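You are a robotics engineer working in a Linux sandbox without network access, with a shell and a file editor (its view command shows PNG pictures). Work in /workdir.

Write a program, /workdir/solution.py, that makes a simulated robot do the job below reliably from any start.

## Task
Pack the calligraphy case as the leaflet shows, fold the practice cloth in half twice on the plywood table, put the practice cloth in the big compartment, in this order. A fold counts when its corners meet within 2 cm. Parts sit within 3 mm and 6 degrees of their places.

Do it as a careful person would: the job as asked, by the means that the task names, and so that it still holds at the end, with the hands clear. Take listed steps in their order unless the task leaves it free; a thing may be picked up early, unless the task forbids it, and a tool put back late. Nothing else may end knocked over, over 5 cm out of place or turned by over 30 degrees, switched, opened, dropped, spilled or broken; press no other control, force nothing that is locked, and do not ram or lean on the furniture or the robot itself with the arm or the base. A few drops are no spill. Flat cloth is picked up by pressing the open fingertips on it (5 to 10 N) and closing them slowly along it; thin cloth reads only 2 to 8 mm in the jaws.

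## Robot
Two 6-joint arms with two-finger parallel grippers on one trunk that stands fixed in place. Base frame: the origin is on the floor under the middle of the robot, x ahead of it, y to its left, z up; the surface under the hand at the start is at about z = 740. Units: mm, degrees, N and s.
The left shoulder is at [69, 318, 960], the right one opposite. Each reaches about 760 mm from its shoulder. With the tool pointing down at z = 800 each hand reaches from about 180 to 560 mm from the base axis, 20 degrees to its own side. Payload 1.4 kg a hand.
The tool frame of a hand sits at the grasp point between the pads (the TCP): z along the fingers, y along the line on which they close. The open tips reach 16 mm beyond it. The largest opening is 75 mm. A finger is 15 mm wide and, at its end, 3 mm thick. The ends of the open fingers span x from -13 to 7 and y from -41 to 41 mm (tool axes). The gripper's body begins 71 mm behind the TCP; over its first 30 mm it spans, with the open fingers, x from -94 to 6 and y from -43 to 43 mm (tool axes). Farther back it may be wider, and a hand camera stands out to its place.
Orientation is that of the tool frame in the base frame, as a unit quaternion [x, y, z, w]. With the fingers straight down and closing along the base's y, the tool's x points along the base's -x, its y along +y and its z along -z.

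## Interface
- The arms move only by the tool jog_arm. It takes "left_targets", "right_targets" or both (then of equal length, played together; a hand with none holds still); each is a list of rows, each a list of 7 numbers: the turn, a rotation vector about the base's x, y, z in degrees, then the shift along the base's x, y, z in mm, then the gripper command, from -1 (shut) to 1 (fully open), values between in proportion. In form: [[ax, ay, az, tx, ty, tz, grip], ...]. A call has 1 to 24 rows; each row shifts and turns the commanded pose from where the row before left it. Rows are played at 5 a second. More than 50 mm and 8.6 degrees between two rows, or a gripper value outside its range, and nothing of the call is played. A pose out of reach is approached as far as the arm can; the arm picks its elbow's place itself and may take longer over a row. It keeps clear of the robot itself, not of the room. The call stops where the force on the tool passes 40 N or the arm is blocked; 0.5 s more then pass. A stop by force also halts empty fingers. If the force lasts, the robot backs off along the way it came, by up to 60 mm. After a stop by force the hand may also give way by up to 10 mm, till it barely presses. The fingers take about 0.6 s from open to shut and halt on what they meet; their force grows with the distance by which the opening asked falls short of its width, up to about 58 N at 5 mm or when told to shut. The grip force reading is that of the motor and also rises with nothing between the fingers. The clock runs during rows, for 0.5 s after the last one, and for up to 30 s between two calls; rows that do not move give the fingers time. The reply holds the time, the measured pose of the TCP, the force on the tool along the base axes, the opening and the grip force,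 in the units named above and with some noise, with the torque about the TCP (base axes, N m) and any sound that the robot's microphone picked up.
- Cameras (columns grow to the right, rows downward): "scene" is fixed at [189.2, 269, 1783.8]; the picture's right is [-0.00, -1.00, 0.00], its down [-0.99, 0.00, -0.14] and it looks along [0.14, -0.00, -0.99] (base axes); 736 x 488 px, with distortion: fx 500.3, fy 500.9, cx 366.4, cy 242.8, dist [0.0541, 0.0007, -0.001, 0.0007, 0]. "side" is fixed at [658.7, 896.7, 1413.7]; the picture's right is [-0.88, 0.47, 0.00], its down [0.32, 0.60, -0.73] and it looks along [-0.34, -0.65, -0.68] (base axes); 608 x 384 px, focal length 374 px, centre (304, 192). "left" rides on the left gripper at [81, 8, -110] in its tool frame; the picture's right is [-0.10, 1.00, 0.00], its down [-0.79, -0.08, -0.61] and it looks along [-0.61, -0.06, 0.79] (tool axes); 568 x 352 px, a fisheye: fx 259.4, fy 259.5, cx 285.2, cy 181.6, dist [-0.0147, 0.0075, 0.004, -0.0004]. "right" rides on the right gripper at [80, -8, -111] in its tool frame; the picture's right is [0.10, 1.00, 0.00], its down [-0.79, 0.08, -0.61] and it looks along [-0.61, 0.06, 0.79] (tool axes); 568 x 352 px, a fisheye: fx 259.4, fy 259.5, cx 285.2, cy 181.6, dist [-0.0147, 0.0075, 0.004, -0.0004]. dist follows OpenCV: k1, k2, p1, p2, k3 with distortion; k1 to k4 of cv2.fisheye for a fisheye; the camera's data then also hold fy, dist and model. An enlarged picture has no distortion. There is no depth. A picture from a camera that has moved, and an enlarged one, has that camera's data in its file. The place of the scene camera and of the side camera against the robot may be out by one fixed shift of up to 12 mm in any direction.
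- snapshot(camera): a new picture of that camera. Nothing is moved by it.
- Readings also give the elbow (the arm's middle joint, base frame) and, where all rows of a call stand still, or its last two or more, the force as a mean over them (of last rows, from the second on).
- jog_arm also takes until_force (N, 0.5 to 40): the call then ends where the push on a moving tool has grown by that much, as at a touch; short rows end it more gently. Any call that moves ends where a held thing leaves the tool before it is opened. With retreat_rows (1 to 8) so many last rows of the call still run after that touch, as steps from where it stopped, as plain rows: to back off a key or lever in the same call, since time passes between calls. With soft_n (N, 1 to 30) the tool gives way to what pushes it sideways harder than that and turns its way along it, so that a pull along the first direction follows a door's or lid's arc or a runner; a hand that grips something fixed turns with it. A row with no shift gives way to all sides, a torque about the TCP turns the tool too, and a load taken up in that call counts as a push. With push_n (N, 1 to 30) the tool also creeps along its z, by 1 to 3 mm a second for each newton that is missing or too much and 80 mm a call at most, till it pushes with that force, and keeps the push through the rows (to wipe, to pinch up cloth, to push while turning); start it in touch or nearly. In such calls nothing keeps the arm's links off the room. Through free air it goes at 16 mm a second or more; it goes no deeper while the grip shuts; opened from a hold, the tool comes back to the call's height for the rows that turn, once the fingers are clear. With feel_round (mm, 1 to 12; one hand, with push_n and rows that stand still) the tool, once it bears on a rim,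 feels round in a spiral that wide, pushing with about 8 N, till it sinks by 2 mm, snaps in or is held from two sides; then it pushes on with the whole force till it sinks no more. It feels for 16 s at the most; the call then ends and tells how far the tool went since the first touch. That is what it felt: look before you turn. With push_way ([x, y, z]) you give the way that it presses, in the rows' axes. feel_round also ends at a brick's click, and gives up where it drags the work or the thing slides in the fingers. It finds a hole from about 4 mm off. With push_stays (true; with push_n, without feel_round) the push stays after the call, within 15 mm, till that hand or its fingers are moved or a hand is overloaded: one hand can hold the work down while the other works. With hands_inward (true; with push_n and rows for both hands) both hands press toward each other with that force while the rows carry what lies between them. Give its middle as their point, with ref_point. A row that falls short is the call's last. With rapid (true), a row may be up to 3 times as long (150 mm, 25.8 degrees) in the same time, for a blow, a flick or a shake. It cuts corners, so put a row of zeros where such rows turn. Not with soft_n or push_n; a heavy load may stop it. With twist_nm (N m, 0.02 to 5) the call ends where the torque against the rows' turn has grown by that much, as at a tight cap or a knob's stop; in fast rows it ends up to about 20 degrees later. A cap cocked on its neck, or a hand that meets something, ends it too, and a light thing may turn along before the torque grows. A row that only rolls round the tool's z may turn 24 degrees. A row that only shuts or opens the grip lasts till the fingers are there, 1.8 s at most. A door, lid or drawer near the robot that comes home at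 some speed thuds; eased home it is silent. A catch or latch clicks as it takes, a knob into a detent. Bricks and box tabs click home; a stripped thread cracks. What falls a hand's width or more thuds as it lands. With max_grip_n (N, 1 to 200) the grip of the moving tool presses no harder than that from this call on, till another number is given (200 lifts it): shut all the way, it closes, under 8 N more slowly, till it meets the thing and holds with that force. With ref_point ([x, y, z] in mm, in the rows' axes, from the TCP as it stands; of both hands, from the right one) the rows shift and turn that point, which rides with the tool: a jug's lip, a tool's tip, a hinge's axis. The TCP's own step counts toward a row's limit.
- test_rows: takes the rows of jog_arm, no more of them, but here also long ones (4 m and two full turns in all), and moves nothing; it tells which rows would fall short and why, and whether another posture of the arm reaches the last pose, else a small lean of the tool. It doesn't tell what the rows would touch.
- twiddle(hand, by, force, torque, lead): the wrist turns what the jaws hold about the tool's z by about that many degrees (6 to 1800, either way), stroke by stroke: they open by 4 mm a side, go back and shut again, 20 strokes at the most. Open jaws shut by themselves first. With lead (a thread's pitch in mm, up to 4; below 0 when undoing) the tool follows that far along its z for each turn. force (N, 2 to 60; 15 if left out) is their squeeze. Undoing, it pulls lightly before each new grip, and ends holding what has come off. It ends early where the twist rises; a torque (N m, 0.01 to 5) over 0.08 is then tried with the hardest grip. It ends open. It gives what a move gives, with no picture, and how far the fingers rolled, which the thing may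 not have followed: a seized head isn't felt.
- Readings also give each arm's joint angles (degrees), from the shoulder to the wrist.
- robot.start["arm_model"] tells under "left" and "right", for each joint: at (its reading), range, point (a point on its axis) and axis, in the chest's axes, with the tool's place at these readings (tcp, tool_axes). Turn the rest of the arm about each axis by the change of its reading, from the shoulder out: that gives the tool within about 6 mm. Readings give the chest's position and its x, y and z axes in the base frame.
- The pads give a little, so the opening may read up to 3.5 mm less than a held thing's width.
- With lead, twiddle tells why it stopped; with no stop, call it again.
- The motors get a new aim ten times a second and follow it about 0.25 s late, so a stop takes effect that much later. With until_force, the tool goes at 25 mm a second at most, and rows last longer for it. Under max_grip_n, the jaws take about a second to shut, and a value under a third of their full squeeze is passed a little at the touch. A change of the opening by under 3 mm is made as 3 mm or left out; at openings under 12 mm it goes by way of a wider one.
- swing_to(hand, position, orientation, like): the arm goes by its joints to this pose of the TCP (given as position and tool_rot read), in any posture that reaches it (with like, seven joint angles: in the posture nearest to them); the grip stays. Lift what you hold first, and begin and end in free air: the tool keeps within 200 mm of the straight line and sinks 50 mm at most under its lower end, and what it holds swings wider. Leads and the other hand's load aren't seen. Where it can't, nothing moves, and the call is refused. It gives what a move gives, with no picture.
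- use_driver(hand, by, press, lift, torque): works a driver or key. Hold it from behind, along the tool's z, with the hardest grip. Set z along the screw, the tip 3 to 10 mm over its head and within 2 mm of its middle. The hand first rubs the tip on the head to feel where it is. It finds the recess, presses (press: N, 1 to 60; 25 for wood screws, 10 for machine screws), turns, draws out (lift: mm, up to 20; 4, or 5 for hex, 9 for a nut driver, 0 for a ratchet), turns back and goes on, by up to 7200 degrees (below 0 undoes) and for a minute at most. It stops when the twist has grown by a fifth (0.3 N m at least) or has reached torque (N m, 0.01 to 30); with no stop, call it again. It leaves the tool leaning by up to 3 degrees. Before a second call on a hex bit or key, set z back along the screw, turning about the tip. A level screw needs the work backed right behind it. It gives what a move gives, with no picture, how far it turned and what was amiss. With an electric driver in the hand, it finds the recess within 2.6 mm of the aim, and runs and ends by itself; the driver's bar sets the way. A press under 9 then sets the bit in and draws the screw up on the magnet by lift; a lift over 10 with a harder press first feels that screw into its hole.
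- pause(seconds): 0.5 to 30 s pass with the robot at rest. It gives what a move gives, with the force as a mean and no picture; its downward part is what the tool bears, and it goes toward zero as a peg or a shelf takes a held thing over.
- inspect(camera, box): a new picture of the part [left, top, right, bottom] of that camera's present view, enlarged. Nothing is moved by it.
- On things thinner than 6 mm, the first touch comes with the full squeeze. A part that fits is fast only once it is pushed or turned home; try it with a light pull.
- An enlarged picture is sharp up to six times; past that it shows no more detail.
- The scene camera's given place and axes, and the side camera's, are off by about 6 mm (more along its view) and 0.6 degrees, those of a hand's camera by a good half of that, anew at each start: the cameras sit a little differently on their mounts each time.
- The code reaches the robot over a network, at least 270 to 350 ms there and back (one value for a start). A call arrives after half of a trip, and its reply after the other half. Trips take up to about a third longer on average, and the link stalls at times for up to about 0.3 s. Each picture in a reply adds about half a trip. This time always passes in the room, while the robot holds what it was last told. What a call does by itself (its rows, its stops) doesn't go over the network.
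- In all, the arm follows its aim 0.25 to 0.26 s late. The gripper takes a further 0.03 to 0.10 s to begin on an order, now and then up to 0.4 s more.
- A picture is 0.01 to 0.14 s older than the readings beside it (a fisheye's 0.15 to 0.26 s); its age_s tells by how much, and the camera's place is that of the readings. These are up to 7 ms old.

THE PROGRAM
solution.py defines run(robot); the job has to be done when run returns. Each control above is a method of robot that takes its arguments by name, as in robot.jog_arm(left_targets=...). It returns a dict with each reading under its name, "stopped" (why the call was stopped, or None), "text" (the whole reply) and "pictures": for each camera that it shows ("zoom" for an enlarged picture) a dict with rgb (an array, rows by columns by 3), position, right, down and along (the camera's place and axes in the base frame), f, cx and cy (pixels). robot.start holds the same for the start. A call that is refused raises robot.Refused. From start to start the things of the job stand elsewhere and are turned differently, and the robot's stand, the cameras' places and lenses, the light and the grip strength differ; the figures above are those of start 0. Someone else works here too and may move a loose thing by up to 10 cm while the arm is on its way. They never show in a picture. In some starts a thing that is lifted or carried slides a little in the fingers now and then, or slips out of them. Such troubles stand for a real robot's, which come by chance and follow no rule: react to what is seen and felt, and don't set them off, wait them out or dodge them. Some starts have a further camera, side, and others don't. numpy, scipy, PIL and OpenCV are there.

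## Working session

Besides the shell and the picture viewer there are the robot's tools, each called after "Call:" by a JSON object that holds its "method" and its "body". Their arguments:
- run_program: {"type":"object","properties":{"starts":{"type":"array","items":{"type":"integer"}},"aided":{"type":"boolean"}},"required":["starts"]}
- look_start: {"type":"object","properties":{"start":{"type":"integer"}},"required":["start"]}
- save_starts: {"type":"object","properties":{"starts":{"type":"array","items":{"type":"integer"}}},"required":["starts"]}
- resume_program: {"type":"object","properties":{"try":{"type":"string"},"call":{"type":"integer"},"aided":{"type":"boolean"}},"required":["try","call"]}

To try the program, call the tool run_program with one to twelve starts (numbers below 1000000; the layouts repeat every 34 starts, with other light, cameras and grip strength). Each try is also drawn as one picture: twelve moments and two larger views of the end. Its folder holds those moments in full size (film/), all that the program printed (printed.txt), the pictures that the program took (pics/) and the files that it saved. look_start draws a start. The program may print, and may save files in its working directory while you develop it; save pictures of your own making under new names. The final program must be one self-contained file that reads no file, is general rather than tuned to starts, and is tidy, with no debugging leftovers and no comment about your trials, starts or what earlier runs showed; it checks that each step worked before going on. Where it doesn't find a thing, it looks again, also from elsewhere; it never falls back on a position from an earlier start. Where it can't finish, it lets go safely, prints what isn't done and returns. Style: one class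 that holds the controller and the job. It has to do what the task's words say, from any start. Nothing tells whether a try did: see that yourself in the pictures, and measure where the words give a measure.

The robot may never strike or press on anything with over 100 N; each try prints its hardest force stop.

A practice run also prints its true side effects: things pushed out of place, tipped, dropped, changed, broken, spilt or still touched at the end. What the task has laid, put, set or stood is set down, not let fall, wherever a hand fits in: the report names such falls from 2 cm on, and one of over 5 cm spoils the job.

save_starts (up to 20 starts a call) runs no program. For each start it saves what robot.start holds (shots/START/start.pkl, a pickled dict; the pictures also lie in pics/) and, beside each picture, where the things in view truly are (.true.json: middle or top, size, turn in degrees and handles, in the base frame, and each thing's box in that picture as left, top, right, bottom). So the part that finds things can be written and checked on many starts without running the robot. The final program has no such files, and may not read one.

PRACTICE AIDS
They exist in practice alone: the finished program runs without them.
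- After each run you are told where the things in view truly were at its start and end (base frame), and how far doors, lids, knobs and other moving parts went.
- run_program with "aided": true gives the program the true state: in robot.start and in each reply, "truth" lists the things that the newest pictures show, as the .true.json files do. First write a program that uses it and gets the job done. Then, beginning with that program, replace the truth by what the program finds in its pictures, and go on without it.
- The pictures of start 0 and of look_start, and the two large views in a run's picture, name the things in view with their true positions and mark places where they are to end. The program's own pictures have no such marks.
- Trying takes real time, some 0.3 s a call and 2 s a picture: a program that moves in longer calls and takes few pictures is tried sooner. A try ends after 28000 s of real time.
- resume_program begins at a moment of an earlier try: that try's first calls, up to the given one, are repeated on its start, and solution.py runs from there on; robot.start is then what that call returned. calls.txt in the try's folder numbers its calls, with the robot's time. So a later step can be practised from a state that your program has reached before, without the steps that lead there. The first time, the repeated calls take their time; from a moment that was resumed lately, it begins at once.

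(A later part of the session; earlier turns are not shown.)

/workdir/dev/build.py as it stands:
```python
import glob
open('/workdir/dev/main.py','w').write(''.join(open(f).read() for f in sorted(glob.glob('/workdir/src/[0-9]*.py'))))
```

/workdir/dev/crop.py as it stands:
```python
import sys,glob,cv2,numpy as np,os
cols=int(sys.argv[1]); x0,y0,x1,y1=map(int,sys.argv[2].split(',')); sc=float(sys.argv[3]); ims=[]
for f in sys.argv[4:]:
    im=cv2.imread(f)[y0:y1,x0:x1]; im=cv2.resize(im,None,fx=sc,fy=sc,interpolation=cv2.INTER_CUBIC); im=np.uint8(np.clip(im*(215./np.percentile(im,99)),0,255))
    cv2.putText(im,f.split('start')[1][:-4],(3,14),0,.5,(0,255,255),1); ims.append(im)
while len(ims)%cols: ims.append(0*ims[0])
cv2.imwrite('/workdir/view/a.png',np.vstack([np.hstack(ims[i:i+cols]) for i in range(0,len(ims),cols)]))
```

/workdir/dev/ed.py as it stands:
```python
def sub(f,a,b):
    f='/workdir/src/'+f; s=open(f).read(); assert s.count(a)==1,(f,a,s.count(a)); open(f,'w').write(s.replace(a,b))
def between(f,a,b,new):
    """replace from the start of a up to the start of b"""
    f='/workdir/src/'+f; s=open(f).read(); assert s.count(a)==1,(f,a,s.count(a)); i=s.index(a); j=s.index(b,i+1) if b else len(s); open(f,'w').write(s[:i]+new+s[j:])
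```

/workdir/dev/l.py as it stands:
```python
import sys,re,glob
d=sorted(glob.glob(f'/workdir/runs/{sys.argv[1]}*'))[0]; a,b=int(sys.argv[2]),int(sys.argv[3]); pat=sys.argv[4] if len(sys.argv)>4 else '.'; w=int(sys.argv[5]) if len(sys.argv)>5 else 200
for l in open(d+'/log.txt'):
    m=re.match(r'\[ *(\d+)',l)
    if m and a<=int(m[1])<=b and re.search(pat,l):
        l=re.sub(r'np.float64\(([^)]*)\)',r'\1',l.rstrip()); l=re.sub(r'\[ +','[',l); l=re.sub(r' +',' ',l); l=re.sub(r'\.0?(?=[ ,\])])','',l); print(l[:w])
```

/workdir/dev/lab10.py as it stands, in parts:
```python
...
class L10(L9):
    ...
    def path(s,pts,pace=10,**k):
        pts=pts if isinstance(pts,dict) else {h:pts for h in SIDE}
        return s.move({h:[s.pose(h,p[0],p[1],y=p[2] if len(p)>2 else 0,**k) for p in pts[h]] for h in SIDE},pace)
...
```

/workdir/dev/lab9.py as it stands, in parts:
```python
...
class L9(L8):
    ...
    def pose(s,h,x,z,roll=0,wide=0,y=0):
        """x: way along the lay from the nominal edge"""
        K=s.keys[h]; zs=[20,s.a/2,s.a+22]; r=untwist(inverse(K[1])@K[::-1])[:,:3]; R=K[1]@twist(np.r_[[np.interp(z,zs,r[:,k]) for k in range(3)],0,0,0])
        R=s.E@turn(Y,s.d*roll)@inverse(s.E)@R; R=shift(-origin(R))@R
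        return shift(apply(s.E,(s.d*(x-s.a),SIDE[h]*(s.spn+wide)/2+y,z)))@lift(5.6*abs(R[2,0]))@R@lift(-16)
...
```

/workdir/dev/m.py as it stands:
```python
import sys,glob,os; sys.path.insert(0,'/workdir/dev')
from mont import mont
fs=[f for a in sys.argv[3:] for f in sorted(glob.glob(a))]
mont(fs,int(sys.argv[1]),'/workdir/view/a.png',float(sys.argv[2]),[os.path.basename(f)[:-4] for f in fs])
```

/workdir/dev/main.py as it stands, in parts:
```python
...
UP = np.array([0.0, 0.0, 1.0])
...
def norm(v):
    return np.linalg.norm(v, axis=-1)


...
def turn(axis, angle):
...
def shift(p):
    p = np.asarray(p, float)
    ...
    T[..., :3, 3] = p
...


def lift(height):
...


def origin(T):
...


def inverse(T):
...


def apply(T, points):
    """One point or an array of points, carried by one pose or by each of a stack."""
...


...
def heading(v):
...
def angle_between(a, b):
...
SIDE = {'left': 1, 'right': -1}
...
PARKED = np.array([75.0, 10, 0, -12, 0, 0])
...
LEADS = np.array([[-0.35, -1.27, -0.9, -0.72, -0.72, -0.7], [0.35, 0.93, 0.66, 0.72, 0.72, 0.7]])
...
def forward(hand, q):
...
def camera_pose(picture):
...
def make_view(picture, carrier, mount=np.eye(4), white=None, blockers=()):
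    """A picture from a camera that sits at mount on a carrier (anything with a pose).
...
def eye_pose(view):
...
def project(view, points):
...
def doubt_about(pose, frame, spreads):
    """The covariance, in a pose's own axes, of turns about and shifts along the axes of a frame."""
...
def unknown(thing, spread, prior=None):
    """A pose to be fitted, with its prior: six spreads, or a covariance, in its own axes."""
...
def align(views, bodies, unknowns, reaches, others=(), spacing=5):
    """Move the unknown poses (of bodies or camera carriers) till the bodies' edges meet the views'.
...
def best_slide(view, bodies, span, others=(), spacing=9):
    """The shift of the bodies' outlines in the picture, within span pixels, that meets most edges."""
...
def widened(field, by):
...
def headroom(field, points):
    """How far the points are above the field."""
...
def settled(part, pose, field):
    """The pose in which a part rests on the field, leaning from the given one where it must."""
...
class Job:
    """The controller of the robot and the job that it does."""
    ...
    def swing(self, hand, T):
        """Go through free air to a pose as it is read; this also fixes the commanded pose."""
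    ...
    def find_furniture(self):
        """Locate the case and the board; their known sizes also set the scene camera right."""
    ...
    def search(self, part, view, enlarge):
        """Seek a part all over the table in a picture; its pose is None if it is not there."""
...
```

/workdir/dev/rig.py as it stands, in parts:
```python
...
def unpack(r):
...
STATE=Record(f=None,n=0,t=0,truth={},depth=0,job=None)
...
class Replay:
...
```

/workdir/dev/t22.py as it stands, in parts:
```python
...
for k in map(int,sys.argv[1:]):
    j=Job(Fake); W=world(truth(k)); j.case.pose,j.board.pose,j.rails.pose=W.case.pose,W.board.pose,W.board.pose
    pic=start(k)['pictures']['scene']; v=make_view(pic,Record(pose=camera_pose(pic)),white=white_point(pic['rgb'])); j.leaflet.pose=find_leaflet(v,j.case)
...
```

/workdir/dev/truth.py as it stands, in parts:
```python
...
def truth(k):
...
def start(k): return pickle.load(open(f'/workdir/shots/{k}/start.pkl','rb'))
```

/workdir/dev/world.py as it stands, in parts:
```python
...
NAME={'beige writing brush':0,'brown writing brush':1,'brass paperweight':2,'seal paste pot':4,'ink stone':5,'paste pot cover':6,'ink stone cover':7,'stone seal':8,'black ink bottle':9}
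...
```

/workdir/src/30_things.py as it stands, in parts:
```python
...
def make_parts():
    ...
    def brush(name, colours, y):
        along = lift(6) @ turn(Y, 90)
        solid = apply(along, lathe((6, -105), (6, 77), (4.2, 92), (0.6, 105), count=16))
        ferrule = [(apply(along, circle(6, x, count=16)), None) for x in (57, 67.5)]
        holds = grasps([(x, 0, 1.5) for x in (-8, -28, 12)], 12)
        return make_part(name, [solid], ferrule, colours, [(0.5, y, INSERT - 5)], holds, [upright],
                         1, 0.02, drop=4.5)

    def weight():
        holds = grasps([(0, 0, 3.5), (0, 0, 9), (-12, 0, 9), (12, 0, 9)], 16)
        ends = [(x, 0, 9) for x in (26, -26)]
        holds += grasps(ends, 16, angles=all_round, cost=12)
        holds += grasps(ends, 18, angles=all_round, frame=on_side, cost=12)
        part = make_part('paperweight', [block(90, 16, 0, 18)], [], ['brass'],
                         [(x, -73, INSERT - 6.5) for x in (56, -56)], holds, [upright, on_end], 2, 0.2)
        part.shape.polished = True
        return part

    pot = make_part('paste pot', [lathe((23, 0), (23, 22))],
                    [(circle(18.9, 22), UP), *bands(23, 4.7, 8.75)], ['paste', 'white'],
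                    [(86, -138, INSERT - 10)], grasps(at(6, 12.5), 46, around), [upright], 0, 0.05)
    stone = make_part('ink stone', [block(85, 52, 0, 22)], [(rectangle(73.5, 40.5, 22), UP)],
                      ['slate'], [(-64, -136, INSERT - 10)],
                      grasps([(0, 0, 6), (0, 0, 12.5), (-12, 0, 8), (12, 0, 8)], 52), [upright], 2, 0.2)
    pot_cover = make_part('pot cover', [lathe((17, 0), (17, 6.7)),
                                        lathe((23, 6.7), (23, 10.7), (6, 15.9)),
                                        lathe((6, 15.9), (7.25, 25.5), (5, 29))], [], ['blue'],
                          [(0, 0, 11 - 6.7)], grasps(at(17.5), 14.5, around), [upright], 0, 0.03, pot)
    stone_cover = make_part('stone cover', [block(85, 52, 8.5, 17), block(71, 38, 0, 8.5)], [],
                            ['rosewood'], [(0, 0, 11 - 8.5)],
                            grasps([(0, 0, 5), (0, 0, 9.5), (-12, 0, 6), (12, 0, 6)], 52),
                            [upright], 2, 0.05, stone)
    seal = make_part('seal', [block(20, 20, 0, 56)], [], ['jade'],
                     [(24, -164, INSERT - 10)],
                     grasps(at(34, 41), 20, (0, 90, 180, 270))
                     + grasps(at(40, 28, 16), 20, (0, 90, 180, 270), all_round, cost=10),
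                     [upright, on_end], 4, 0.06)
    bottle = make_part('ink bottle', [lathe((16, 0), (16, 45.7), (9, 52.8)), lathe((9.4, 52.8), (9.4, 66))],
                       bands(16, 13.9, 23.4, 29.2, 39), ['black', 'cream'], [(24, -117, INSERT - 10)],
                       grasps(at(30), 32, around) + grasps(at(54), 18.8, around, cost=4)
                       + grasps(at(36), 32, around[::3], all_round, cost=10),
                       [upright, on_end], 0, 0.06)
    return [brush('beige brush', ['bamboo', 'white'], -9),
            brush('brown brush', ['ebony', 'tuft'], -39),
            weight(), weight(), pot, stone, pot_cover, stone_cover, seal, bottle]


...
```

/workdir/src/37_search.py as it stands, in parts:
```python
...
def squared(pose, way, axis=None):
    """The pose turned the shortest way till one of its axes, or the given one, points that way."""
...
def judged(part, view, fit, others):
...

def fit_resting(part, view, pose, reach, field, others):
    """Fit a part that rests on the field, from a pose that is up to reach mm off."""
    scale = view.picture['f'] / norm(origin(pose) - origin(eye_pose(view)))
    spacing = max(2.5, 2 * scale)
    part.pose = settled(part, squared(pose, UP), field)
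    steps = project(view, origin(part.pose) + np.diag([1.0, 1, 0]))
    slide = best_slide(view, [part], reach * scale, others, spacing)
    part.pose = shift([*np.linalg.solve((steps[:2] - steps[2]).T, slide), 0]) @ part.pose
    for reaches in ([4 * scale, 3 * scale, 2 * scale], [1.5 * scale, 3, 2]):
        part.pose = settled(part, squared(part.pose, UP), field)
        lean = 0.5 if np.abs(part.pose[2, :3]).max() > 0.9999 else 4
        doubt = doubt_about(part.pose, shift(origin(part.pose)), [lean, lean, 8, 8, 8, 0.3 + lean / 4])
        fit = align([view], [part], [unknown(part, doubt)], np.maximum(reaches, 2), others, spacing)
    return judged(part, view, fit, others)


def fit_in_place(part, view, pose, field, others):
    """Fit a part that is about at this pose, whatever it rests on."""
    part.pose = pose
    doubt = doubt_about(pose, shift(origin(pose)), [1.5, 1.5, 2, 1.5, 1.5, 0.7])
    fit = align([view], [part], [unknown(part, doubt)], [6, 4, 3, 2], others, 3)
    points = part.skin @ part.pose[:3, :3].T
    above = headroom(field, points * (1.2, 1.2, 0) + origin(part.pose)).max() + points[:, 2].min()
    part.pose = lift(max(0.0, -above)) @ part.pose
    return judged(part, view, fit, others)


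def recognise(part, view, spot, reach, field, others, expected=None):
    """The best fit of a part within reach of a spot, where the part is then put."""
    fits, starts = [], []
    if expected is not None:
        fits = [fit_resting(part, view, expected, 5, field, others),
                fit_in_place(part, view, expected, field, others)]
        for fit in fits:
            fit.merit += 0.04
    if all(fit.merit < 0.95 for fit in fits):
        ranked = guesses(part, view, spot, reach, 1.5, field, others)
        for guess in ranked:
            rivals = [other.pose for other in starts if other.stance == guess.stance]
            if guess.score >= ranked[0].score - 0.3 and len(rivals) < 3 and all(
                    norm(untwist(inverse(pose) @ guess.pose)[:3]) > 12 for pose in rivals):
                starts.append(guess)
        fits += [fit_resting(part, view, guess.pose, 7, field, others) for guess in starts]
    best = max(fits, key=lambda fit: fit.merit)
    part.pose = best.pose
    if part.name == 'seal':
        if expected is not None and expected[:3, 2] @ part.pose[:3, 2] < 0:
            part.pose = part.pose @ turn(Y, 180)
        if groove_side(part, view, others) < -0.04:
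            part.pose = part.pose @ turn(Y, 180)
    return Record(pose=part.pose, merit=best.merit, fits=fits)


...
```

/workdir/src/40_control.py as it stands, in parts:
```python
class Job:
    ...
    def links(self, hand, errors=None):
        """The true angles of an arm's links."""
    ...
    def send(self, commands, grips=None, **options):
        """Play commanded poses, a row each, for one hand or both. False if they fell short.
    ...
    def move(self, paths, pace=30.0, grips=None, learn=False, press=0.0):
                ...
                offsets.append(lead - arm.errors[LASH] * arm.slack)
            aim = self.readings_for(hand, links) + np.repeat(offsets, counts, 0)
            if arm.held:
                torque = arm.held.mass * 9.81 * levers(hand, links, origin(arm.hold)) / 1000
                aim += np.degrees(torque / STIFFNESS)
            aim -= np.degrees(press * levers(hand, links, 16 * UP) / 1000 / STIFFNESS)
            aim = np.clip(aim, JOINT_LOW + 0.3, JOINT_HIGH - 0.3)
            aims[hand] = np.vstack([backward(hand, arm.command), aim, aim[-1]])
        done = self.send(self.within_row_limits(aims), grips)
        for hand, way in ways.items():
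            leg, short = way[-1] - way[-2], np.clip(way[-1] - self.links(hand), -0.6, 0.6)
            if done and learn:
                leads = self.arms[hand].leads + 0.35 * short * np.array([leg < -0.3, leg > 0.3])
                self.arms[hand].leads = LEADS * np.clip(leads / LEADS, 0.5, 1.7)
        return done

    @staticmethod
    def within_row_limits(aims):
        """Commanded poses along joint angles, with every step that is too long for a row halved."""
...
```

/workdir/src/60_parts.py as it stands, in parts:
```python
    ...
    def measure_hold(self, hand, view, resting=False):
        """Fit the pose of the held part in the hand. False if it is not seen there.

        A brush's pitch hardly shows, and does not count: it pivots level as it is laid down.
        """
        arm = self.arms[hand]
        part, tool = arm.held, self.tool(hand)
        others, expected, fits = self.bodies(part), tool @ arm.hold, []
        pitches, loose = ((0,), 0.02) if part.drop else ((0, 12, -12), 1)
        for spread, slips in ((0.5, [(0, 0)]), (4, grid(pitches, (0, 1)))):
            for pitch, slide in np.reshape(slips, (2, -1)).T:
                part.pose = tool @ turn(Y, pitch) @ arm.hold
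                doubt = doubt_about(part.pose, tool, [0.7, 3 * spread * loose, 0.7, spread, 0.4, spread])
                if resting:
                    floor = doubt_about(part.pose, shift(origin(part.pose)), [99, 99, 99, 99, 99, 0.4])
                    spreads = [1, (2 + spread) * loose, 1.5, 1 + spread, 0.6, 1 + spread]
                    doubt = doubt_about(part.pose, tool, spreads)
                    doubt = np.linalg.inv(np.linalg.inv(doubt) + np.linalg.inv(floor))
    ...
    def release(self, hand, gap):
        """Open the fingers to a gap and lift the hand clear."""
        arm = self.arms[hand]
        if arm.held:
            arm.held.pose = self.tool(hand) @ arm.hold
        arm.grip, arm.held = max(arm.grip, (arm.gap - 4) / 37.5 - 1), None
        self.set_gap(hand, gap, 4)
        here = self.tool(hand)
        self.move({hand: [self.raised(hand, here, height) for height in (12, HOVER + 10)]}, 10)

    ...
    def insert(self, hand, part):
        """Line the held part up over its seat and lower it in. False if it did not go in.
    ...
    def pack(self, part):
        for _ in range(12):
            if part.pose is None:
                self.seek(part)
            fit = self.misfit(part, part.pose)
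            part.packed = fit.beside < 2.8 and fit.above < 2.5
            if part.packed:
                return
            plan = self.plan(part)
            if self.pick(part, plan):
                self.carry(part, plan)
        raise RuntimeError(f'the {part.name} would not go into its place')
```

```bash
cd /workdir && python dev/l.py 018_start0 200 232 'hold|aim|move' 230; python dev/l.py 018_start0 321 340 'hold|aim|move|recog|STOP' 230
```

```text
[202 346] hold right True [81] [0.67] change [0.24 1.27 -0.22 0.96 -0.84 0.08] cpu 0.22 true [([334, -48, 753], -179, 0), ([475, 624, 758], -91, 0)] est [334.8 -50.1 753.8] yaw -88.5 lean 2.4
[203 349] move right to [333.9 -48.6 804.9] err [0.4 -1.6 -2.8] [-0.3 0.4 0.2] lead [-0.1 -2.2 -1.1 1.1 -0.4 0.3] gap 15.6
[205 355] move right to [342.5 -214.4 812.2] err [-0.1 0.5 -0.8] [0.3 0 0 ] lead [-0.3 -1.7 0 0.2 0.6 -0.7] gap 15.6
[206 355] hold right True [82] [0.7] change [-0.01 0.31 0.08 -0.1 0.02 -0.07] beside 0.92 above 30.3 off [-0.31 -0.35 -0.07 0.11 -0.8 29.94] cpu 0.13 true [([342, -211, 793], 89, 2), ([475, 624, 758], -91, 0)] est [341.5 -214.3 79
[207 358] move right to [346.3 -213.2 793.8] err [-0.2 -0.7 -1.5] [0.2 0.3 0.1] lead [0.7 0.4 0.3 -0 -0.9 -0.9] gap 15.6
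[208 358] hold right True [81] [0.7] change [-0.07 -0.04 -0.08 -0.06 0.1 -0.03] beside 4.58 above 12.8 off [-0.59 1.14 0.16 -4.3 -0.73 11.8 ] cpu 0.22 true [([346, -211, 775], 89, 4), ([475, 624, 758], -91, 0)] est [345.9 -214.4 7
[208 358] aim mm [6.65 0.7 0.33 -0.16]
[209 360] move right to [345.6 -214.1 792.5] err [0.8 0 0.4] [0.1 -0.2 -0.1] lead [0.2 -0.4 -0.5 1.2 -0 -0 ] gap 15.6
[210 360] hold right True [79] [0.7] change [-0.02 -0.02 -0.03 -0 0.03 0 ] beside 4.68 above 13 off [-0.72 1.1 0.17 -4.39 -0.73 12.02] cpu 0.21 true [([346, -211, 775], 89, 4), ([475, 624, 758], -91, 0)] est [346 -214.4 776.5] yaw
[210 360] aim mm [6.91 0.65 0.32 -0.17]
[211 363] move right to [345.7 -214.1 792.8] err [0.2 -0.1 -0.1] [0 -0 -0.2] lead [0.2 -0.5 -0.5 1.2 0 0.1] gap 15.6
[212 363] hold right True [79] [0.71] change [-0.04 0.02 -0.07 0.01 0.04 0.01] beside 4.45 above 12.8 off [-0.77 1.01 0.21 -4.17 -0.61 11.91] cpu 0.27 true [([346, -211, 775], 89, 4), ([475, 624, 758], -91, 0)] est [345.7 -214.5 7
[212 363] aim mm [6.75 0.49 0.32 -0.22]
[213 366] move right to [345.7 -214.2 792.6] err [-0.3 0 -0.1] [0 0.1 -0.1] lead [0.1 -0.5 -0.5 1.2 0 0.1] gap 15.6
[214 366] hold right True [79] [0.71] change [0.06 12.78 -1 6.23 -0.43 -0.08] beside 5.77 above 21.2 off [-0.66 -11.86 1.34 2.6 -0.2 11.66] cpu 0.12 true [([346, -211, 775], 89, 4), ([475, 624, 758], -91, 0)] est [339 -214.9 776.2
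[214 366] aim mm [5.1 -7.04 -2.57 -1.6 ]
[215 368] move right to [352.3 -213.6 791.6] err [-0.9 -0.6 0.5] [-0.2 0 0.2] lead [0 -0.3 -0.6 -0.2 -0.5 -0.9] gap 15.6
[216 368] hold right True [85] [0.94] change [-0.08 0.27 -0.19 0.14 -0.03 -0.13] beside 2.38 above 19.4 off [-0.35 -10.68 0.41 -3.21 -0.11 10.86] cpu 0.02 true [([352, -212, 775], 88, 5), ([475, 624, 758], -91, 0)] est [344.8 -215
[216 368] aim mm [5.33 -1.52 -0.08 -0.5 ]
[217 370] move right to [352.5 -213.8 791.6] err [-1.4 -0.1 0.5] [-0 0.2 0 ] lead [0.1 -0.4 -0.5 -0.4 0 -0 ] gap 15.6
[218 370] hold right True [85] [0.93] change [-0.05 0.12 -0.02 0.1 -0 -0.11] beside 2.26 above 19.6 off [-0.42 -10.81 0.43 -3.09 -0.14 10.97] cpu 0.02 true [([352, -212, 775], 88, 5), ([475, 624, 758], -91, 0)] est [344.7 -215 775
[218 370] aim mm [5.44 -1.7 -0.18 -0.54]
[219 373] move right to [352.6 -213.7 791.6] err [-1.6 -0.2 0.4] [-0.1 0.3 0 ] lead [0 -0.4 -0.5 -0.6 0.1 0 ] gap 15.6
[220 373] hold right True [85] [0.94] change [-0.04 0.34 -0.02 0.21 -0 -0.09] beside 2.09 above 20 off [-0.46 -11.16 0.45 -2.92 -0.1 11.05] cpu 0.02 true [([352, -212, 775], 88, 5), ([475, 624, 758], -91, 0)] est [344.5 -215 775.6
[220 373] aim mm [5.5 -1.96 -0.23 -0.57]
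[221 375] move right to [352.9 -213.7 791.6] err [-1.8 -0.2 0.4] [-0.1 0.3 -0 ] lead [0 -0.4 -0.5 -0.7 0.1 0 ] gap 15.6
[222 375] hold right True [85] [0.94] change [-0.04 0.06 -0.01 0.07 -0.01 -0.1 ] beside 2.08 above 20.1 off [-0.49 -11.2 0.46 -2.91 -0.16 11.11] cpu 0.01 true [([352, -212, 775], 88, 5), ([475, 624, 758], -91, 0)] est [344.5 -215 
[222 375] aim mm [5.56 -1.99 -0.3 -0.58]
[223 377] move right to [353 -213.6 791.5] err [-1.7 -0.3 0.5] [-0.2 0.3 -0.1] lead [0.1 -0.4 -0.5 -0.9 0.1 0.1] gap 15.6
[224 377] hold right True [86] [0.94] change [-0.05 0.21 -0.03 0.16 -0.01 -0.1 ] beside 2.14 above 20.4 off [-0.56 -11.38 0.48 -2.96 -0.16 11.25] cpu 0.02 true [([352, -212, 775], 88, 5), ([475, 624, 758], -91, 0)] est [344.5 -215
[224 377] aim mm [5.73 -2.05 -0.33 -0.61]
[225 382] move right to [349.2 -212.8 794.7] err [1.5 -0.2 4.2] [0 -0.1 -0.1] lead [0.7 1.2 0.7 -2.2 -0.8 -0.8] gap 15.6
[226 382] hold right True [84] [0.86] change [-0.13 0.31 -0.18 0.01 0.09 -0.13] beside 6.73 above 19.6 off [-0.56 1.42 0.09 -6.39 -1.03 18.37] cpu 0.02 true [([356, -211, 783], 88, 17), ([475, 624, 758], -91, 0)] est [348 -214.1 7
[226 382] aim mm [14.56 -1.56 0.91 -0.18]
[227 385] move right to [352.3 -212.2 800.1] err [-0.5 -1 0.6] [-0.2 0.1 -0.1] lead [0.2 -0.3 -0.4 -1.8 0.8 -0.1] gap 15.6
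[228 385] hold right True [84] [0.86] change [-0.07 0.27 -0.08 0.1 0.02 -0.07] beside 6.62 above 19.7 off [-0.77 1.12 0.21 -6.28 -1.1 18.74] cpu 0.02 true [([356, -211, 783], 88, 17), ([475, 624, 758], -91, 0)] est [347.9 -214 783
[228 385] aim mm [15.04 -1.91 0.66 -0.31]
[229 387] move right to [352.6 -212.3 800.4] err [1 0.8 0.2] [0.6 -0.1 0.1] lead [0.3 -0.4 -0.4 -1.2 0.1 -0.2] gap 15.6
[231 387] hold right True [81] [0.82] change [-0.03 0.14 0.02 0.09 0.02 -0.03] beside 11.21 above 20.5 off [-1.83 1.63 0.38 -9.65 -4.6 18.99] cpu 0.13 true [([359, -207, 784], 88, 18), ([475, 624, 758], -91, 0)] est [351.2 -210.5 
[231 387] aim mm [14.69 2.8 -1.8 -0.25]
[232 390] move right to [352.5 -212.4 800.2] err [0.8 0.5 0.3] [0.2 -0.1 -0.1] lead [0.2 -0.4 -0.4 0.6 -0.9 0 ] gap 15.6
[321 528] hold right True [80] [0.67] change [0.12 1.39 -0.67 0.53 -0.65 0.03] cpu 0.24 true [([332, -46, 753], -149, 0), ([475, 624, 758], -91, 0)] est [330.7 -48.4 753.1] yaw -58.5 lean 1.4
[322 531] move right to [332.8 -50.7 802.3] err [-1.1 -0.7 -0.8] [0.1 0.1 0.1] lead [-0.3 -1.6 -1.6 1.1 0.1 0.5] gap 15.6
[324 536] move right to [456.2 -214.7 810.3] err [-0.5 -4 -2 ] [-1 0.3 -0.1] lead [-0.2 0.4 0.2 -0.2 -0.2 0.5] gap 15.6
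[325 536] hold right True [77] [0.62] change [0.01 0.7 0.3 -0.05 -0.01 -0.08] beside 5.78 above 29.3 off [-1 1.09 -0.35 -0.88 -5.23 28.3 ] cpu 0.22 true [([453, -217, 792], -91, 1), ([475, 624, 758], -91, 0)] est [452.7 -220.5 792
[326 539] move right to [458.9 -214 791.9] err [0.9 -0.8 -0.6] [-0.4 -0 0.1] lead [0.4 0.5 0.3 -0.2 -0.7 -0.8] gap 15.6
[327 539] hold right True [82] [0.95] change [-0.02 0.29 -0.11 0.08 -0.1 -0.17] beside 4.34 above 13.1 off [-0.15 -0.69 0.18 4.16 -0.48 12.52] cpu 0.02 true [([458, -213, 776], -91, 3), ([475, 624, 758], -91, 0)] est [457.7 -215.8
[327 539] aim mm [6.93 0.98 1.23 -0.23]
[328 542] move right to [458.9 -214.1 791.3] err [-0.6 -0.3 0.8] [0.2 0.2 -0.1] lead [0.2 -0.5 -0.5 0.9 0.5 -0 ] gap 15.6
[329 542] hold right True [87] [0.68] change [-0.04 -0.04 0.03 -0.01 0.1 -0.01] beside 2.34 above 13.1 off [0.52 -0.24 0.2 1.92 1 12.79] cpu 0.15 true [([456, -211, 776], -91, 3), ([475, 624, 758], -91, 0)] est [455.5 -214.3 777.3
[329 542] aim mm [6.89 -0.97 -0.76 -0.2 ]
[330 544] move right to [458.9 -214.3 791.3] err [-0.7 -1 0.2] [-0.2 0.2 -0.1] lead [0.1 -0.6 -0.5 -0.4 -0.8 0 ] gap 15.6
[331 544] hold right True [81] [0.99] change [-0.03 0.08 -0.07 0.06 -0.04 -0.09] beside 2.60 above 13 off [0.1 -0.29 0.24 2.5 -0.17 12.75] cpu 0.02 true [([457, -212, 776], -91, 3), ([475, 624, 758], -91, 0)] est [456.1 -215.4 777
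[331 544] aim mm [6.95 -0.66 0.5 -0.28]
[332 546] move right to [459 -214.2 791.2] err [-0.6 -0.4 -0.1] [-0 0.2 -0 ] lead [0.1 -0.7 -0.4 -0.5 0.6 -0.1] gap 15.6
[333 546] hold right True [82] [0.98] change [-0.04 0 -0.05 0.01 0.07 -0.03] beside 2.80 above 13.1 off [0.3 -0.31 0.33 2.66 0.25 12.79] cpu 0.02 true [([457, -212, 776], -91, 3), ([475, 624, 758], -91, 0)] est [456.2 -215 777.3] 
[333 546] aim mm [7.01 -0.42 0.03 -0.38]
[334 550] move right to [456.1 -214.7 776.5] err [0.4 0.3 3.2] [-0.2 0.4 0.3] lead [0.4 0.6 1.1 -1.5 -0.8 -0.9] gap 15.6
[335 550] hold right True [81] [0.91] change [-0.03 -0.13 -0.12 -0.02 -0.02 -0.17] beside 0.95 above 2.2 off [-0.13 0.26 0.39 0.52 -0.47 1.97] cpu 0.02 true [([455, -213, 766], -91, 2), ([475, 624, 758], -91, 0)] est [454.1 -215.7
[337 555] move right to [457.4 -215.4 824.2] err [-0.6 -1.4 -1.7] [0 0.2 -0 ] lead [-0.1 -1.5 -1.1 0.8 -0.3 0.4] gap 39.5
[338 555] recognise paperweight merit 1.37 [(0.92, 0.85), (1, 0.86)] [454.6 -215.7 765.8] yaw -0.1 lean 1.6 moved [1 -0.4 1.3] true [([455, -213, 764], -91, 0), ([475, 624, 758], -91, 0)]
[340 558] move right to [455 -215.7 816.7] err [0.4 0.9 -0.6] [-0 -0.1 0.3] lead [-0.5 1.1 -0.9 0.9 0.6 0.4] gap 45.4
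```

```bash
cd /workdir && python dev/crop.py 3 300,200,900,704 0.9 $(ls runs/018_start0/ov/020[2-9]_hold.jpg runs/018_start0/ov/021[0-4]_hold.jpg | head -6) && ls runs/018_start0/ov | sed -n 20,40p
```

```text
0126_hold.jpg
0128_hold.jpg
0131_rec.jpg
0135_rec.jpg
0142_rec.jpg
0147_rec.jpg
0154_hold.jpg
0160_hold.jpg
0168_rec.jpg
0173_rec.jpg
0179_hold.jpg
0185_hold.jpg
0193_rec.jpg
0197_rec.jpg
0202_hold.jpg
0206_hold.jpg
0208_hold.jpg
0210_hold.jpg
0212_hold.jpg
0214_hold.jpg
0216_hold.jpg
```

```bash
cd /workdir && cat > /tmp/e1.py <<'EOF'
import sys; sys.path.insert(0,'/workdir/dev')
from ed import *
sub('37_search.py',"""    points = part.skin @ part.pose[:3, :3].T
    above = headroom(field, points * (1.2, 1.2, 0) + origin(part.pose)).max() + points[:, 2].min()
    part.pose = lift(max(0.0, -above)) @ part.pose
""","""    sunk = -headroom(-widened(-field, 4), apply(part.pose, part.skin)).min()
    part.pose = lift(max(0.0, sunk)) @ part.pose
""")
sub('40_control.py',"""        done = self.send(self.within_row_limits(aims), grips)
        for hand, way in ways.items():
            leg, short = way[-1] - way[-2], np.clip(way[-1] - self.links(hand), -0.6, 0.6)
            if done and learn:
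                leads = self.arms[hand].leads + 0.35 * short * np.array([leg < -0.3, leg > 0.3])
                self.arms[hand].leads = LEADS * np.clip(leads / LEADS, 0.5, 1.7)
        return done
""","""        before = {hand: self.arms[hand].q for hand in ways}
        done = self.send(self.within_row_limits(aims), grips)
        for hand, way in ways.items() if done and learn else ():
            arm, leg, short = self.arms[hand], way[-1] - way[-2], way[-1] - self.links(hand)
            stuck = (np.abs(arm.q - before[hand]) < 0.04) & (short * leg > 0) & (np.abs(short) > 0.08)
            more = np.where(stuck, 0.22 * np.sign(short), 0.35 * np.clip(short, -0.6, 0.6))
            arm.leads = LEADS * np.clip((arm.leads + more * [leg < -0.3, leg > 0.3]) / LEADS, 0.4, 2.2)
        return done
""")
sub('60_parts.py',"""        arm.grip, arm.held = max(arm.grip, (arm.gap - 4) / 37.5 - 1), None
""","""        arm.grip, arm.held = max(arm.grip, (arm.gap - 4) / 37.5 - 1), None
        arm.leads = (arm.leads + LEADS) / 2
""")
sub('60_parts.py',"""        pitches, loose = ((0,), 0.02) if part.drop else ((0, 12, -12), 1)
""","""        pitches, loose = (0,) if part.drop or part.shape.polished else (0, 12, -12), 0.02 if part.drop else 1
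""")
sub('60_parts.py',"""fit.beside < 2.8 and fit.above < 2.5""","""fit.beside < 2.8 and fit.above < min(3.5, 0.55 * part.depth)""")
for a,b in (("1, 0.02, drop=4.5)","1, 0.03, drop=4.5)"),("[upright, on_end], 2, 0.2)","[upright, on_end, on_side], 2, 0.3)"),("[upright], 0, 0.05)","[upright], 0, 0.07)"),("[upright], 2, 0.2)","[upright], 2, 0.3)"),("[upright], 2, 0.05, stone)","[upright], 2, 0.07, stone)"),("[upright, on_end], 4, 0.06)","[upright, on_end], 4, 0.08)"),("[upright, on_end], 0, 0.06)","[upright, on_end], 0, 0.08)")): sub('30_things.py',a,b)
EOF
python /tmp/e1.py && python dev/build.py && cd dev && (time python t22.py $(seq 0 2 33) > /tmp/a.txt & time python t22.py $(seq 1 2 33) > /tmp/b.txt; wait; sort -n /tmp/a.txt /tmp/b.txt)
```

```text
Traceback (most recent call last):
  File "/workdir/dev/t22.py", line 16, in <module>
    try: plan=j.plan(p)
              ~~~~~~^^^
  File "/workdir/dev/main.py", line 1704, in plan
    if self.allowed(way.hand, part.pose @ way.entry.pose):
       ~~~~~~~~~~~~^^^^^^^^^^^^^^^^^^^^^^^^^^^^^^^^^^^^^^
  File "/workdir/dev/main.py", line 1262, in allowed
    reply = self.robot.test_rows(**{hand + '_targets': self.rows(arm.command, poses, arm.grip).tolist()})
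            ^^^^^^^^^^^^^^^^^^^^
AttributeError: type object 'Fake' has no attribute 'test_rows'

real	0m1.251s
user	0m1.099s
sys	0m0.072s
Traceback (most recent call last):
  File "/workdir/dev/t22.py", line 16, in <module>
    try: plan=j.plan(p)
              ~~~~~~^^^
  File "/workdir/dev/main.py", line 1704, in plan
    if self.allowed(way.hand, part.pose @ way.entry.pose):
       ~~~~~~~~~~~~^^^^^^^^^^^^^^^^^^^^^^^^^^^^^^^^^^^^^^
  File "/workdir/dev/main.py", line 1262, in allowed
    reply = self.robot.test_rows(**{hand + '_targets': self.rows(arm.command, poses, arm.grip).tolist()})
            ^^^^^^^^^^^^^^^^^^^^
AttributeError: type object 'Fake' has no attribute 'test_rows'

real	0m1.497s
user	0m1.331s
sys	0m0.144s
```

```bash
cd /workdir/dev && sed -i 's/j=Job(Fake); W=/j=Job(Fake); j.allowed=lambda h,T:True; W=/' t22.py && (time python t22.py $(seq 0 2 33) > /tmp/a.txt & time python t22.py $(seq 1 2 33) > /tmp/b.txt; wait; sort -n /tmp/a.txt /tmp/b.txt)
```

```text
0 l60>30C r0>0
1 r24>15
2 ASKEW(paperweight [16, 0, 10, 0, 3, -1] span 23)l10>8C r0>0
3 ASKEW(paperweight [0, 0, 0, -1, 0, -8] span 16)l15>15C r0>0 | ASKEW(ink stone [-8, 0, 0, 0, -1, 5] span 55)l5>0C r0>0
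4 
5 l45>45C r0>0
6 
7 
8 l60>30C r0>0 | ASKEW(ink stone [-8, 0, 0, 0, -1, 4] span 55)l7>0C r0>0
9 
10 l38>38C r0>0
11 
12 ASKEW(paperweight [-16, 0, 0, 0, -4, -4] span 19)l16>0C r0>0
13 l45>45C r37>53C r0>0
14 
15 ASKEW(seal [-32, 4, -10, -5, -6, -2] span 33)l47>45C r0>0
16 NONE(paste pot at [693. 542. 756.] r=678 lean 14 margin -90/-90 room -99.0) | NONE(pot cover at [648. 467. 764.] r=611 lean 0 margin 35/58 room 17.4) | l8>8B l45>45C r0>0
17 l8>8B l45>45C r0>0
18 
19 
20 ASKEW(ink stone [-8, 0, 0, 0, -1, 4] span 55)l8>0C r0>0
21 ASKEW(stone cover [-25, -3, -6, 5, -5, 5] span 62)l38>38C r0>0
22 
23 
24 
25 
26 NONE(stone cover at [590. 564. 755.] r=592 lean 13 margin -90/-90 room -99.0) | l37>53C r0>0
27 
28 l45>45C r0>0
29 ASKEW(paperweight [-5, 0, 12, 0, 0, 1] span 22)l14>8C r0>0
30 
31 l39>53C r0>0 | ASKEW(stone cover [-12, -1, 5, 3, -2, -4] span 57)l31>30C r0>0 | ASKEW(ink bottle [12, 1, 3, -2, 3, -2] span 35)l38>38B l37>53C r0>0
32 l45>45C r0>0
33 l32>45C r0>0 | l45>45C r0>0
real	1m56.784s
user	1m53.613s
sys	0m1.859s

real	2m2.188s
user	3m52.998s
sys	0m3.842s
```

```bash
cd /workdir && python dev/l.py 018_start31 0 2000 'recognise paste|SURVEY|PICK|PACKED' 250 | head -50; python dev/l.py 018_start31 0 40 'recognise' 250
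```

```text
[13 4] recognise paste pot merit 0.40 [(0.35, 0.57)] [642.1 607.3 759.1] yaw -1.5 lean 13.8 moved None true [([633, 602, 759], -9, 25)]
[19 4] SURVEY [('beige brush', [470, 584, 764]), ('brown brush', [470, 543, 764]), ('paperweight', [354, 674, 749]), ('paperweight', [462, 648, 758]), ('paste pot', None), ('ink stone', [298, 493, 757]), ('pot cover', [607, 522, 764]), ('stone cover'
[58 72] PICK beige brush True gap 10.8
[78 110] PICK beige brush True gap 10.8
[91 128] PACKED beige brush beside 0.73 above 0.09
[101 144] PICK brown brush True gap 10.5
[120 180] PICK brown brush True gap 10.8
[133 199] PACKED brown brush beside 1.13 above 0.59
[143 217] PICK paperweight True gap 15.8
[165 257] PICK paperweight True gap 15.5
[178 277] PACKED paperweight beside 0.55 above 2.28
[189 297] PICK paperweight True gap 15.8
[214 349] PICK paperweight True gap 15.5
[251 396] PACKED paperweight beside 0.40 above 0.50
[257 404] recognise paste pot merit 0.46 [(0.4, 0.57)] [641.5 607.5 759 ] yaw 0.6 lean 13.8 moved None true [([633, 602, 759], -9, 25)]
[263 404] SURVEY [('paste pot', None), ('ink stone', [297, 493, 757]), ('pot cover', [606, 522, 764]), ('stone cover', [625, 433, 757]), ('seal', [491, 365, 750]), ('ink bottle', [560, 699, 756])]
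[272 430] recognise paste pot merit 0.44 [(0.44, 0.38)] [383.2 -126.1 772.8] yaw -1.4 lean 26 moved None true [([633, 602, 759], -9, 25)]
[272 430] recognise paste pot merit 0.40 [(0.42, 0.31)] [541.3 -124.9 772.2] yaw -1.5 lean 26.3 moved None true [([633, 602, 759], -9, 25)]
[272 430] recognise paste pot merit 0.59 [(0.62, 0.31)] [408.3 -271.4 763 ] yaw 0.2 lean 0 moved None true [([633, 602, 759], -9, 25)]
[6 4] recognise beige brush merit 0.90 [(0.84, 0.45), (0.7, 0.42), (0.22, 0.67)] [470 583.7 764 ] yaw -0.2 lean 0.1 moved None true [([463, 578, 764], -90, 90)]
[7 4] recognise beige brush merit 0.17 [(0.16, 0.38), (0.17, 0.37), (0.1, 0.25)] [831.1 718.9 746 ] yaw 87.8 lean 0 moved None true [([463, 578, 764], -90, 90)]
[8 4] recognise brown brush merit 0.96 [(0.88, 0.48), (0.76, 0.45)] [470 543.4 764 ] yaw -0.3 lean 0.2 moved None true [([463, 538, 764], -90, 90)]
[9 4] recognise brown brush merit 0.27 [(0.45, 0.04), (0.38, 0.1), (0.28, 0.06)] [324.2 -87.2 756.8] yaw -91.5 lean 35.1 moved None true [([463, 538, 764], -90, 90)]
[10 4] recognise brown brush merit 0.23 [(0.31, 0.04), (0.31, 0.12), (0.31, 0.06)] [324.5 -158.6 757.7] yaw -91.2 lean 25.7 moved None true [([463, 538, 764], -90, 90)]
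[11 4] recognise paperweight merit 1.33 [(1, 0.87), (0.84, 0.96)] [353.5 674 749 ] yaw 173.6 lean 0.3 moved None true [([453, 642, 758], 39, 0), ([345, 668, 749], 84, 0)]
[12 4] recognise paperweight merit 1.27 [(0.96, 0.85), (0.41, 0.86)] [462.1 647.6 758 ] yaw 128.1 lean 0.1 moved None true [([453, 642, 758], 39, 0), ([345, 668, 749], 84, 0)]
[13 4] recognise paste pot merit 0.40 [(0.35, 0.57)] [642.1 607.3 759.1] yaw -1.5 lean 13.8 moved None true [([633, 602, 759], -9, 25)]
[14 4] recognise ink stone merit 1.13 [(0.83, 0.93), (0.25, 0.77), (0.23, 0.73)] [297.7 493.3 756.5] yaw 90.1 lean 16.8 moved None true [([289, 487, 758], 0, 17)]
[15 4] recognise pot cover merit 1.20 [(0.91, 0.85)] [607.1 522.3 763.5] yaw 1.2 lean 0.1 moved None true [([598, 517, 763], -90, 0)]
[16 4] recognise stone cover merit 0.76 [(0.61, 0.74), (0.31, 0.71), (0.37, 0.69)] [625.6 433.1 757.4] yaw 90.8 lean 0.6 moved None true [([618, 428, 757], 1, 0)]
[17 4] recognise seal merit 0.54 [(0.24, 0.41), (0.16, 0.57), (0.25, 0.69), (0.47, 0.59)] [504.9 413.6 759 ] yaw -13.1 lean 90 moved None true [([495, 407, 777], 136, 0)]
[18 4] recognise ink bottle merit 0.95 [(0.82, 0.57), (0.42, 0.48), (0.61, 0.48), (0.26, 0.51)] [560.8 699.2 756 ] yaw -91.9 lean 90.6 moved None true [([551, 694, 756], -2, 90)]
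[19 4] recognise ink bottle merit 0.24 [(0.19, 0.62), (0.2, 0.68), (0.19, 0.77), (0.2, 0.67)] [573.4 830.1 756 ] yaw 125 lean 90 moved None true [([551, 694, 756], -2, 90)]
```

```bash
cd /workdir && ls runs/018_start31/pics | head -30; cat dev/truth.py | head -30; ls shots | head -50
```

```text
000_left.json
000_left.png
000_right.json
000_right.png
000_scene.json
000_scene.png
000_side.json
000_side.png
003_scene.json
003_scene.png
004_zoom.json
004_zoom.png
005_zoom.json
005_zoom.png
006_zoom.json
006_zoom.png
007_zoom.json
007_zoom.png
008_zoom.json
008_zoom.png
010_zoom.json
010_zoom.png
011_zoom.json
011_zoom.png
012_zoom.json
012_zoom.png
013_zoom.json
013_zoom.png
014_zoom.json
014_zoom.png
import json, glob, pickle, numpy as np
def truth(k):
    out=[]
    for c in ['scene','side','left','right']:
        try: t=json.load(open(f'/workdir/shots/{k}/pics/000_{c}.true.json'))['things']
        except FileNotFoundError: continue
        for x in t:
            key=(x['name'],tuple(x.get('centre',x.get('top'))))
            if key not in [(y['name'],tuple(y.get('centre',y.get('top')))) for y in out]: out.append(x)
    return out
def start(k): return pickle.load(open(f'/workdir/shots/{k}/start.pkl','rb'))
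0
1
10
11
12
13
14
15
16
17
18
19
2
20
21
22
23
24
25
26
27
28
29
3
30
31
32
33
4
5
6
7
8
9
```

```bash
cd /workdir && python dev/m.py 3 0.6 'runs/018_start31/pics/005_zoom.png' 'runs/018_start31/pics/013_zoom.png' 'runs/018_start31/pics/017_zoom.png' 'runs/018_start31/pics/016_zoom.png' 'runs/018_start31/pics/014_zoom.png' 'runs/018_start31/pics/018_zoom.png' && cd dev && python - <<'EOF'
from world import *
for k in range(34):
    t=truth(k); o=[]
    b=[x for x in t if x['name']=='calligraphy parts board'][0]
    for x in t:
        if x['name'] in NAME and NAME[x['name']]>1 and (x['tilt']>2): o.append(f"{x['name'].split()[-1]}{NAME[x['name']]}:{x['tilt']}")
    print(k,' '.join(o),end=' | ')
EOF
```

```text
0 paperweight2:90 | 1 paperweight2:8 stone5:8 cover7:11 | 2 paperweight2:14 | 3 stone5:15 | 4 stone5:12 pot4:15 cover7:11 | 5 stone5:8 | 6 paperweight2:13 pot4:14 cover7:11 | 7 paperweight2:12 | 8 paperweight2:90 stone5:17 | 9 paperweight2:12 pot4:18 | 10 paperweight2:9 paperweight2:12 stone5:8 | 11 stone5:7 | 12 paperweight2:15 stone5:7 cover7:12 | 13 paperweight2:9 bottle9:90 | 14 paperweight2:16 stone5:7 pot4:20 cover7:14 | 15 paperweight2:10 paperweight2:12 seal8:90 pot4:14 | 16 seal8:89 pot4:15 | 17 paperweight2:9 seal8:90 pot4:21 | 18 paperweight2:16 paperweight2:8 cover7:11 | 19 paperweight2:18 | 20 stone5:17 cover7:17 | 21 pot4:18 cover7:23 | 22 stone5:11 | 23 paperweight2:13 stone5:17 | 24 paperweight2:8 | 25 paperweight2:7 stone5:12 | 26 paperweight2:17 bottle9:90 pot4:16 cover7:14 | 27 paperweight2:11 | 28 paperweight2:10 paperweight2:9 bottle9:90 cover7:12 | 29 paperweight2:11 paperweight2:9 stone5:7 pot4:15 | 30 pot4:16 cover6:3 | 31 stone5:17 bottle9:90 pot4:25 | 32 paperweight2:13 seal8:90 | 33 stone5:8 seal8:90 pot4:16 | 
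```

View /workdir/view/a.png

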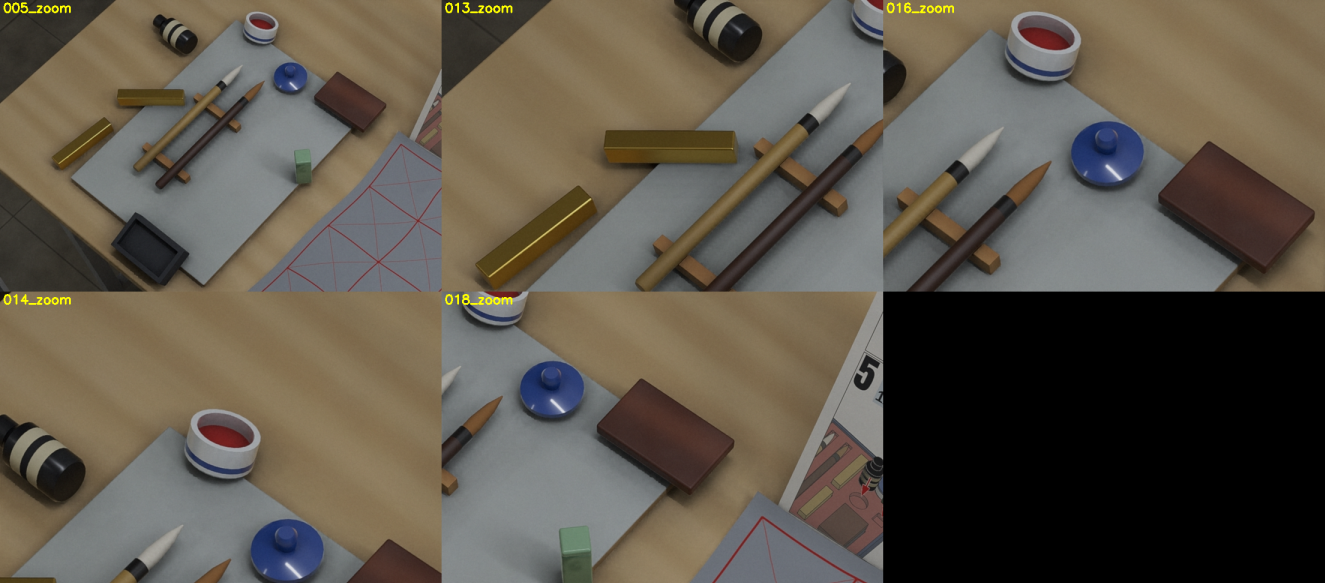

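```bash
cd /workdir && cat > /tmp/e2.py <<'EOF'
import sys; sys.path.insert(0,'/workdir/dev')
from ed import *
between('37_search.py','def fit_resting(','def fit_in_place(','''def grounded(part, pose, floor):
    return lift(floor - apply(pose, part.shape.points)[:, 2].min()) @ pose


def sunk(part, field):
    """How deep a part is in the field, not counting the edges of steps."""
    return -headroom(-widened(-field, 4), apply(part.pose, part.skin)).min()


def supports(part, pose, field):
    """The ways in which a part near a step may rest, as poses and floors: on it, under it, leaning."""
    level = squared(pose, UP)
    around = apply(level, 1.4 * part.skin)
    floors = around[:, 2] - headroom(field, around)
    high = floors > floors.min() + 2
    if not high.any():
        return []
    pivot = shift(origin(level)) @ turn(Z, heading(around[high].mean(0) - around[~high].mean(0)))
    return [(level, np.median(floors[high])),
            *((pivot @ turn(Y, -lean) @ inverse(pivot) @ level, floors.min()) for lean in (0, 9, 17, 25))]


def fit_resting(part, view, pose, reach, field, others, floor=None):
    """Fit a part that rests on the field, from a pose that is up to reach mm off.

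    With a floor given, it keeps about the lean of that pose.
    """
    def rest(pose):
        return settled(part, squared(pose, UP), field) if floor is None else grounded(part, pose, floor)

    scale = view.picture['f'] / norm(origin(pose) - origin(eye_pose(view)))
    spacing = max(2.5, 2 * scale)
    part.pose = rest(pose)
    steps = project(view, origin(part.pose) + np.diag([1.0, 1, 0]))
    slide = best_slide(view, [part], reach * scale, others, spacing)
    part.pose = shift([*np.linalg.solve((steps[:2] - steps[2]).T, slide), 0]) @ part.pose
    for reaches in ([4 * scale, 3 * scale, 2 * scale], [1.5 * scale, 3, 2]):
        part.pose = rest(part.pose)
        lean = 0.5 if np.abs(part.pose[2, :3]).max() > 0.999 else 4
        doubt = doubt_about(part.pose, shift(origin(part.pose)), [lean, lean, 8, 8, 8, 0.3 + lean / 4])
        fit = align([view], [part], [unknown(part, doubt)], np.maximum(reaches, 2), others, spacing)
    found = judged(part, view, fit, others)
    if floor is not None:
        afloat = floor - origin(part.pose)[2] + headroom(widened(field, 4), origin(part.pose))
        found.merit *= 0.6 if max(sunk(part, field), afloat) > 2.5 else 0.96
    return found


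''')
sub('37_search.py',"""    sunk = -headroom(-widened(-field, 4), apply(part.pose, part.skin)).min()
    part.pose = lift(max(0.0, sunk)) @ part.pose
""","""    part.pose = lift(max(0.0, sunk(part, field))) @ part.pose
""")
sub('37_search.py',"""    best = max(fits, key=lambda fit: fit.merit)
    part.pose = best.pose
""","""        if all(fit.edges < 0.85 for fit in fits) and max(fit.colour for fit in fits) > 0.2:
            for stance in {guess.stance for guess in starts}:
                near = max((fit for fit, guess in zip(fits[-len(starts):], starts) if guess.stance == stance),
                           key=lambda fit: fit.merit).pose
                fits[:0] = [fit_resting(part, view, pose, 10, field, others, floor)
                            for pose, floor in supports(part, near, field)]
    best = max(fits, key=lambda fit: fit.merit)
    part.pose = best.pose
""")
EOF
python /tmp/e2.py && python dev/build.py && cd dev && cat > t100.py <<'EOF'
"""survey on saved zooms: nearest saved zoom stands in for the inspect call"""
from trace_ import *
import trace_
from world import world,NAME
trace_.save=lambda *a,**k:None
STATE.f=open('/dev/null','w')
for d in sys.argv[1:]:
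    j=Job(Replay(d)); 
    for hand in SIDE: j.swing(hand, forward(hand, PARKED * [SIDE[hand], 1, 1, 1, 1, 1]))
    whole=j.find_furniture(); C=j.robot.c; zs=[]; lens=j.robot.start['pictures']['scene']
    for c in C[j.robot.k+1:]:
        if c[0]!='inspect': break
        p=unpack(c[2])['pictures']['zoom']; zs.append(make_view(p,j.overhead,inverse(camera_pose(lens))@camera_pose(p),j.whites['scene']))
    def sv(centre=None,width=None):
        return min(zs,key=lambda v:norm(project(v,centre)-np.array(v.picture['rgb'].shape[1::-1])/2))
    j.scene_view=sv; T={ (x['name'],tuple(x['centre'])):x for c in C[:j.robot.k+1] if not isinstance(c[2],str) for x in (c[2].get('truth') or []) if 'centre' in x}.values()
    b=[x for x in T if x['name']=='calligraphy parts board']; off=origin(j.board.pose)[:2]-b[0]['centre'][:2] if b else 0
    t0=time.process_time(); out=[]
    for p in j.parts:
        j.search(p,whole,True); tr=[x for x in T if x['name'] in NAME and j.parts[NAME[x['name']]].name==p.name]
        if p.pose is None: out.append(p.name+' NONE'); continue
        if not tr: continue
        x=min(tr,key=lambda x:norm(origin(p.pose)-x['centre'])); e=origin(p.pose)-x['centre']-np.r_[off,0]; ln=angle_between(p.pose[:3,2],UP)
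        if norm(e)>3.5 or (abs(ln-x['tilt'])>4 and 'brush' not in p.name): out.append(f"{p.name} {e.round()} lean {ln:.0f}/{x['tilt']}")
    print(d[-11:],round(time.process_time()-t0),out,flush=True)
EOF
python t100.py ../runs/018_start* ../runs/017_start* ../runs/016_start* 2>&1 | tail -30
```

```text
/018_start0 4 ['paperweight [0. 0. 1.] lean 0/90', 'seal [-0.  1.  1.] lean 7/0']
018_start13 4 []
/018_start3 4 []
018_start31 5 []
018_start33 4 ['paperweight [-0. -3.  1.] lean 18/0']
/018_start8 4 ['paperweight [0. 1. 1.] lean 0/90', 'stone cover NONE']
Traceback (most recent call last):
  File "/workdir/dev/t100.py", line 8, in <module>
    j=Job(Replay(d));
          ~~~~~~^^^
  File "/workdir/dev/rig.py", line 39, in __init__
    def __init__(s,d,until=None): s.c=calls(d); s.start=unpack(s.c[0][2]); s.k=0; s.until=until; STATE.n=0; seen(s.start)
                                      ~~~~~^^^
  File "/workdir/dev/rig.py", line 32, in calls
    f=open(d+'/calls.pkl','rb'); out=[]
FileNotFoundError: [Errno 2] No such file or directory: '../runs/017_start3/calls.pkl'
```

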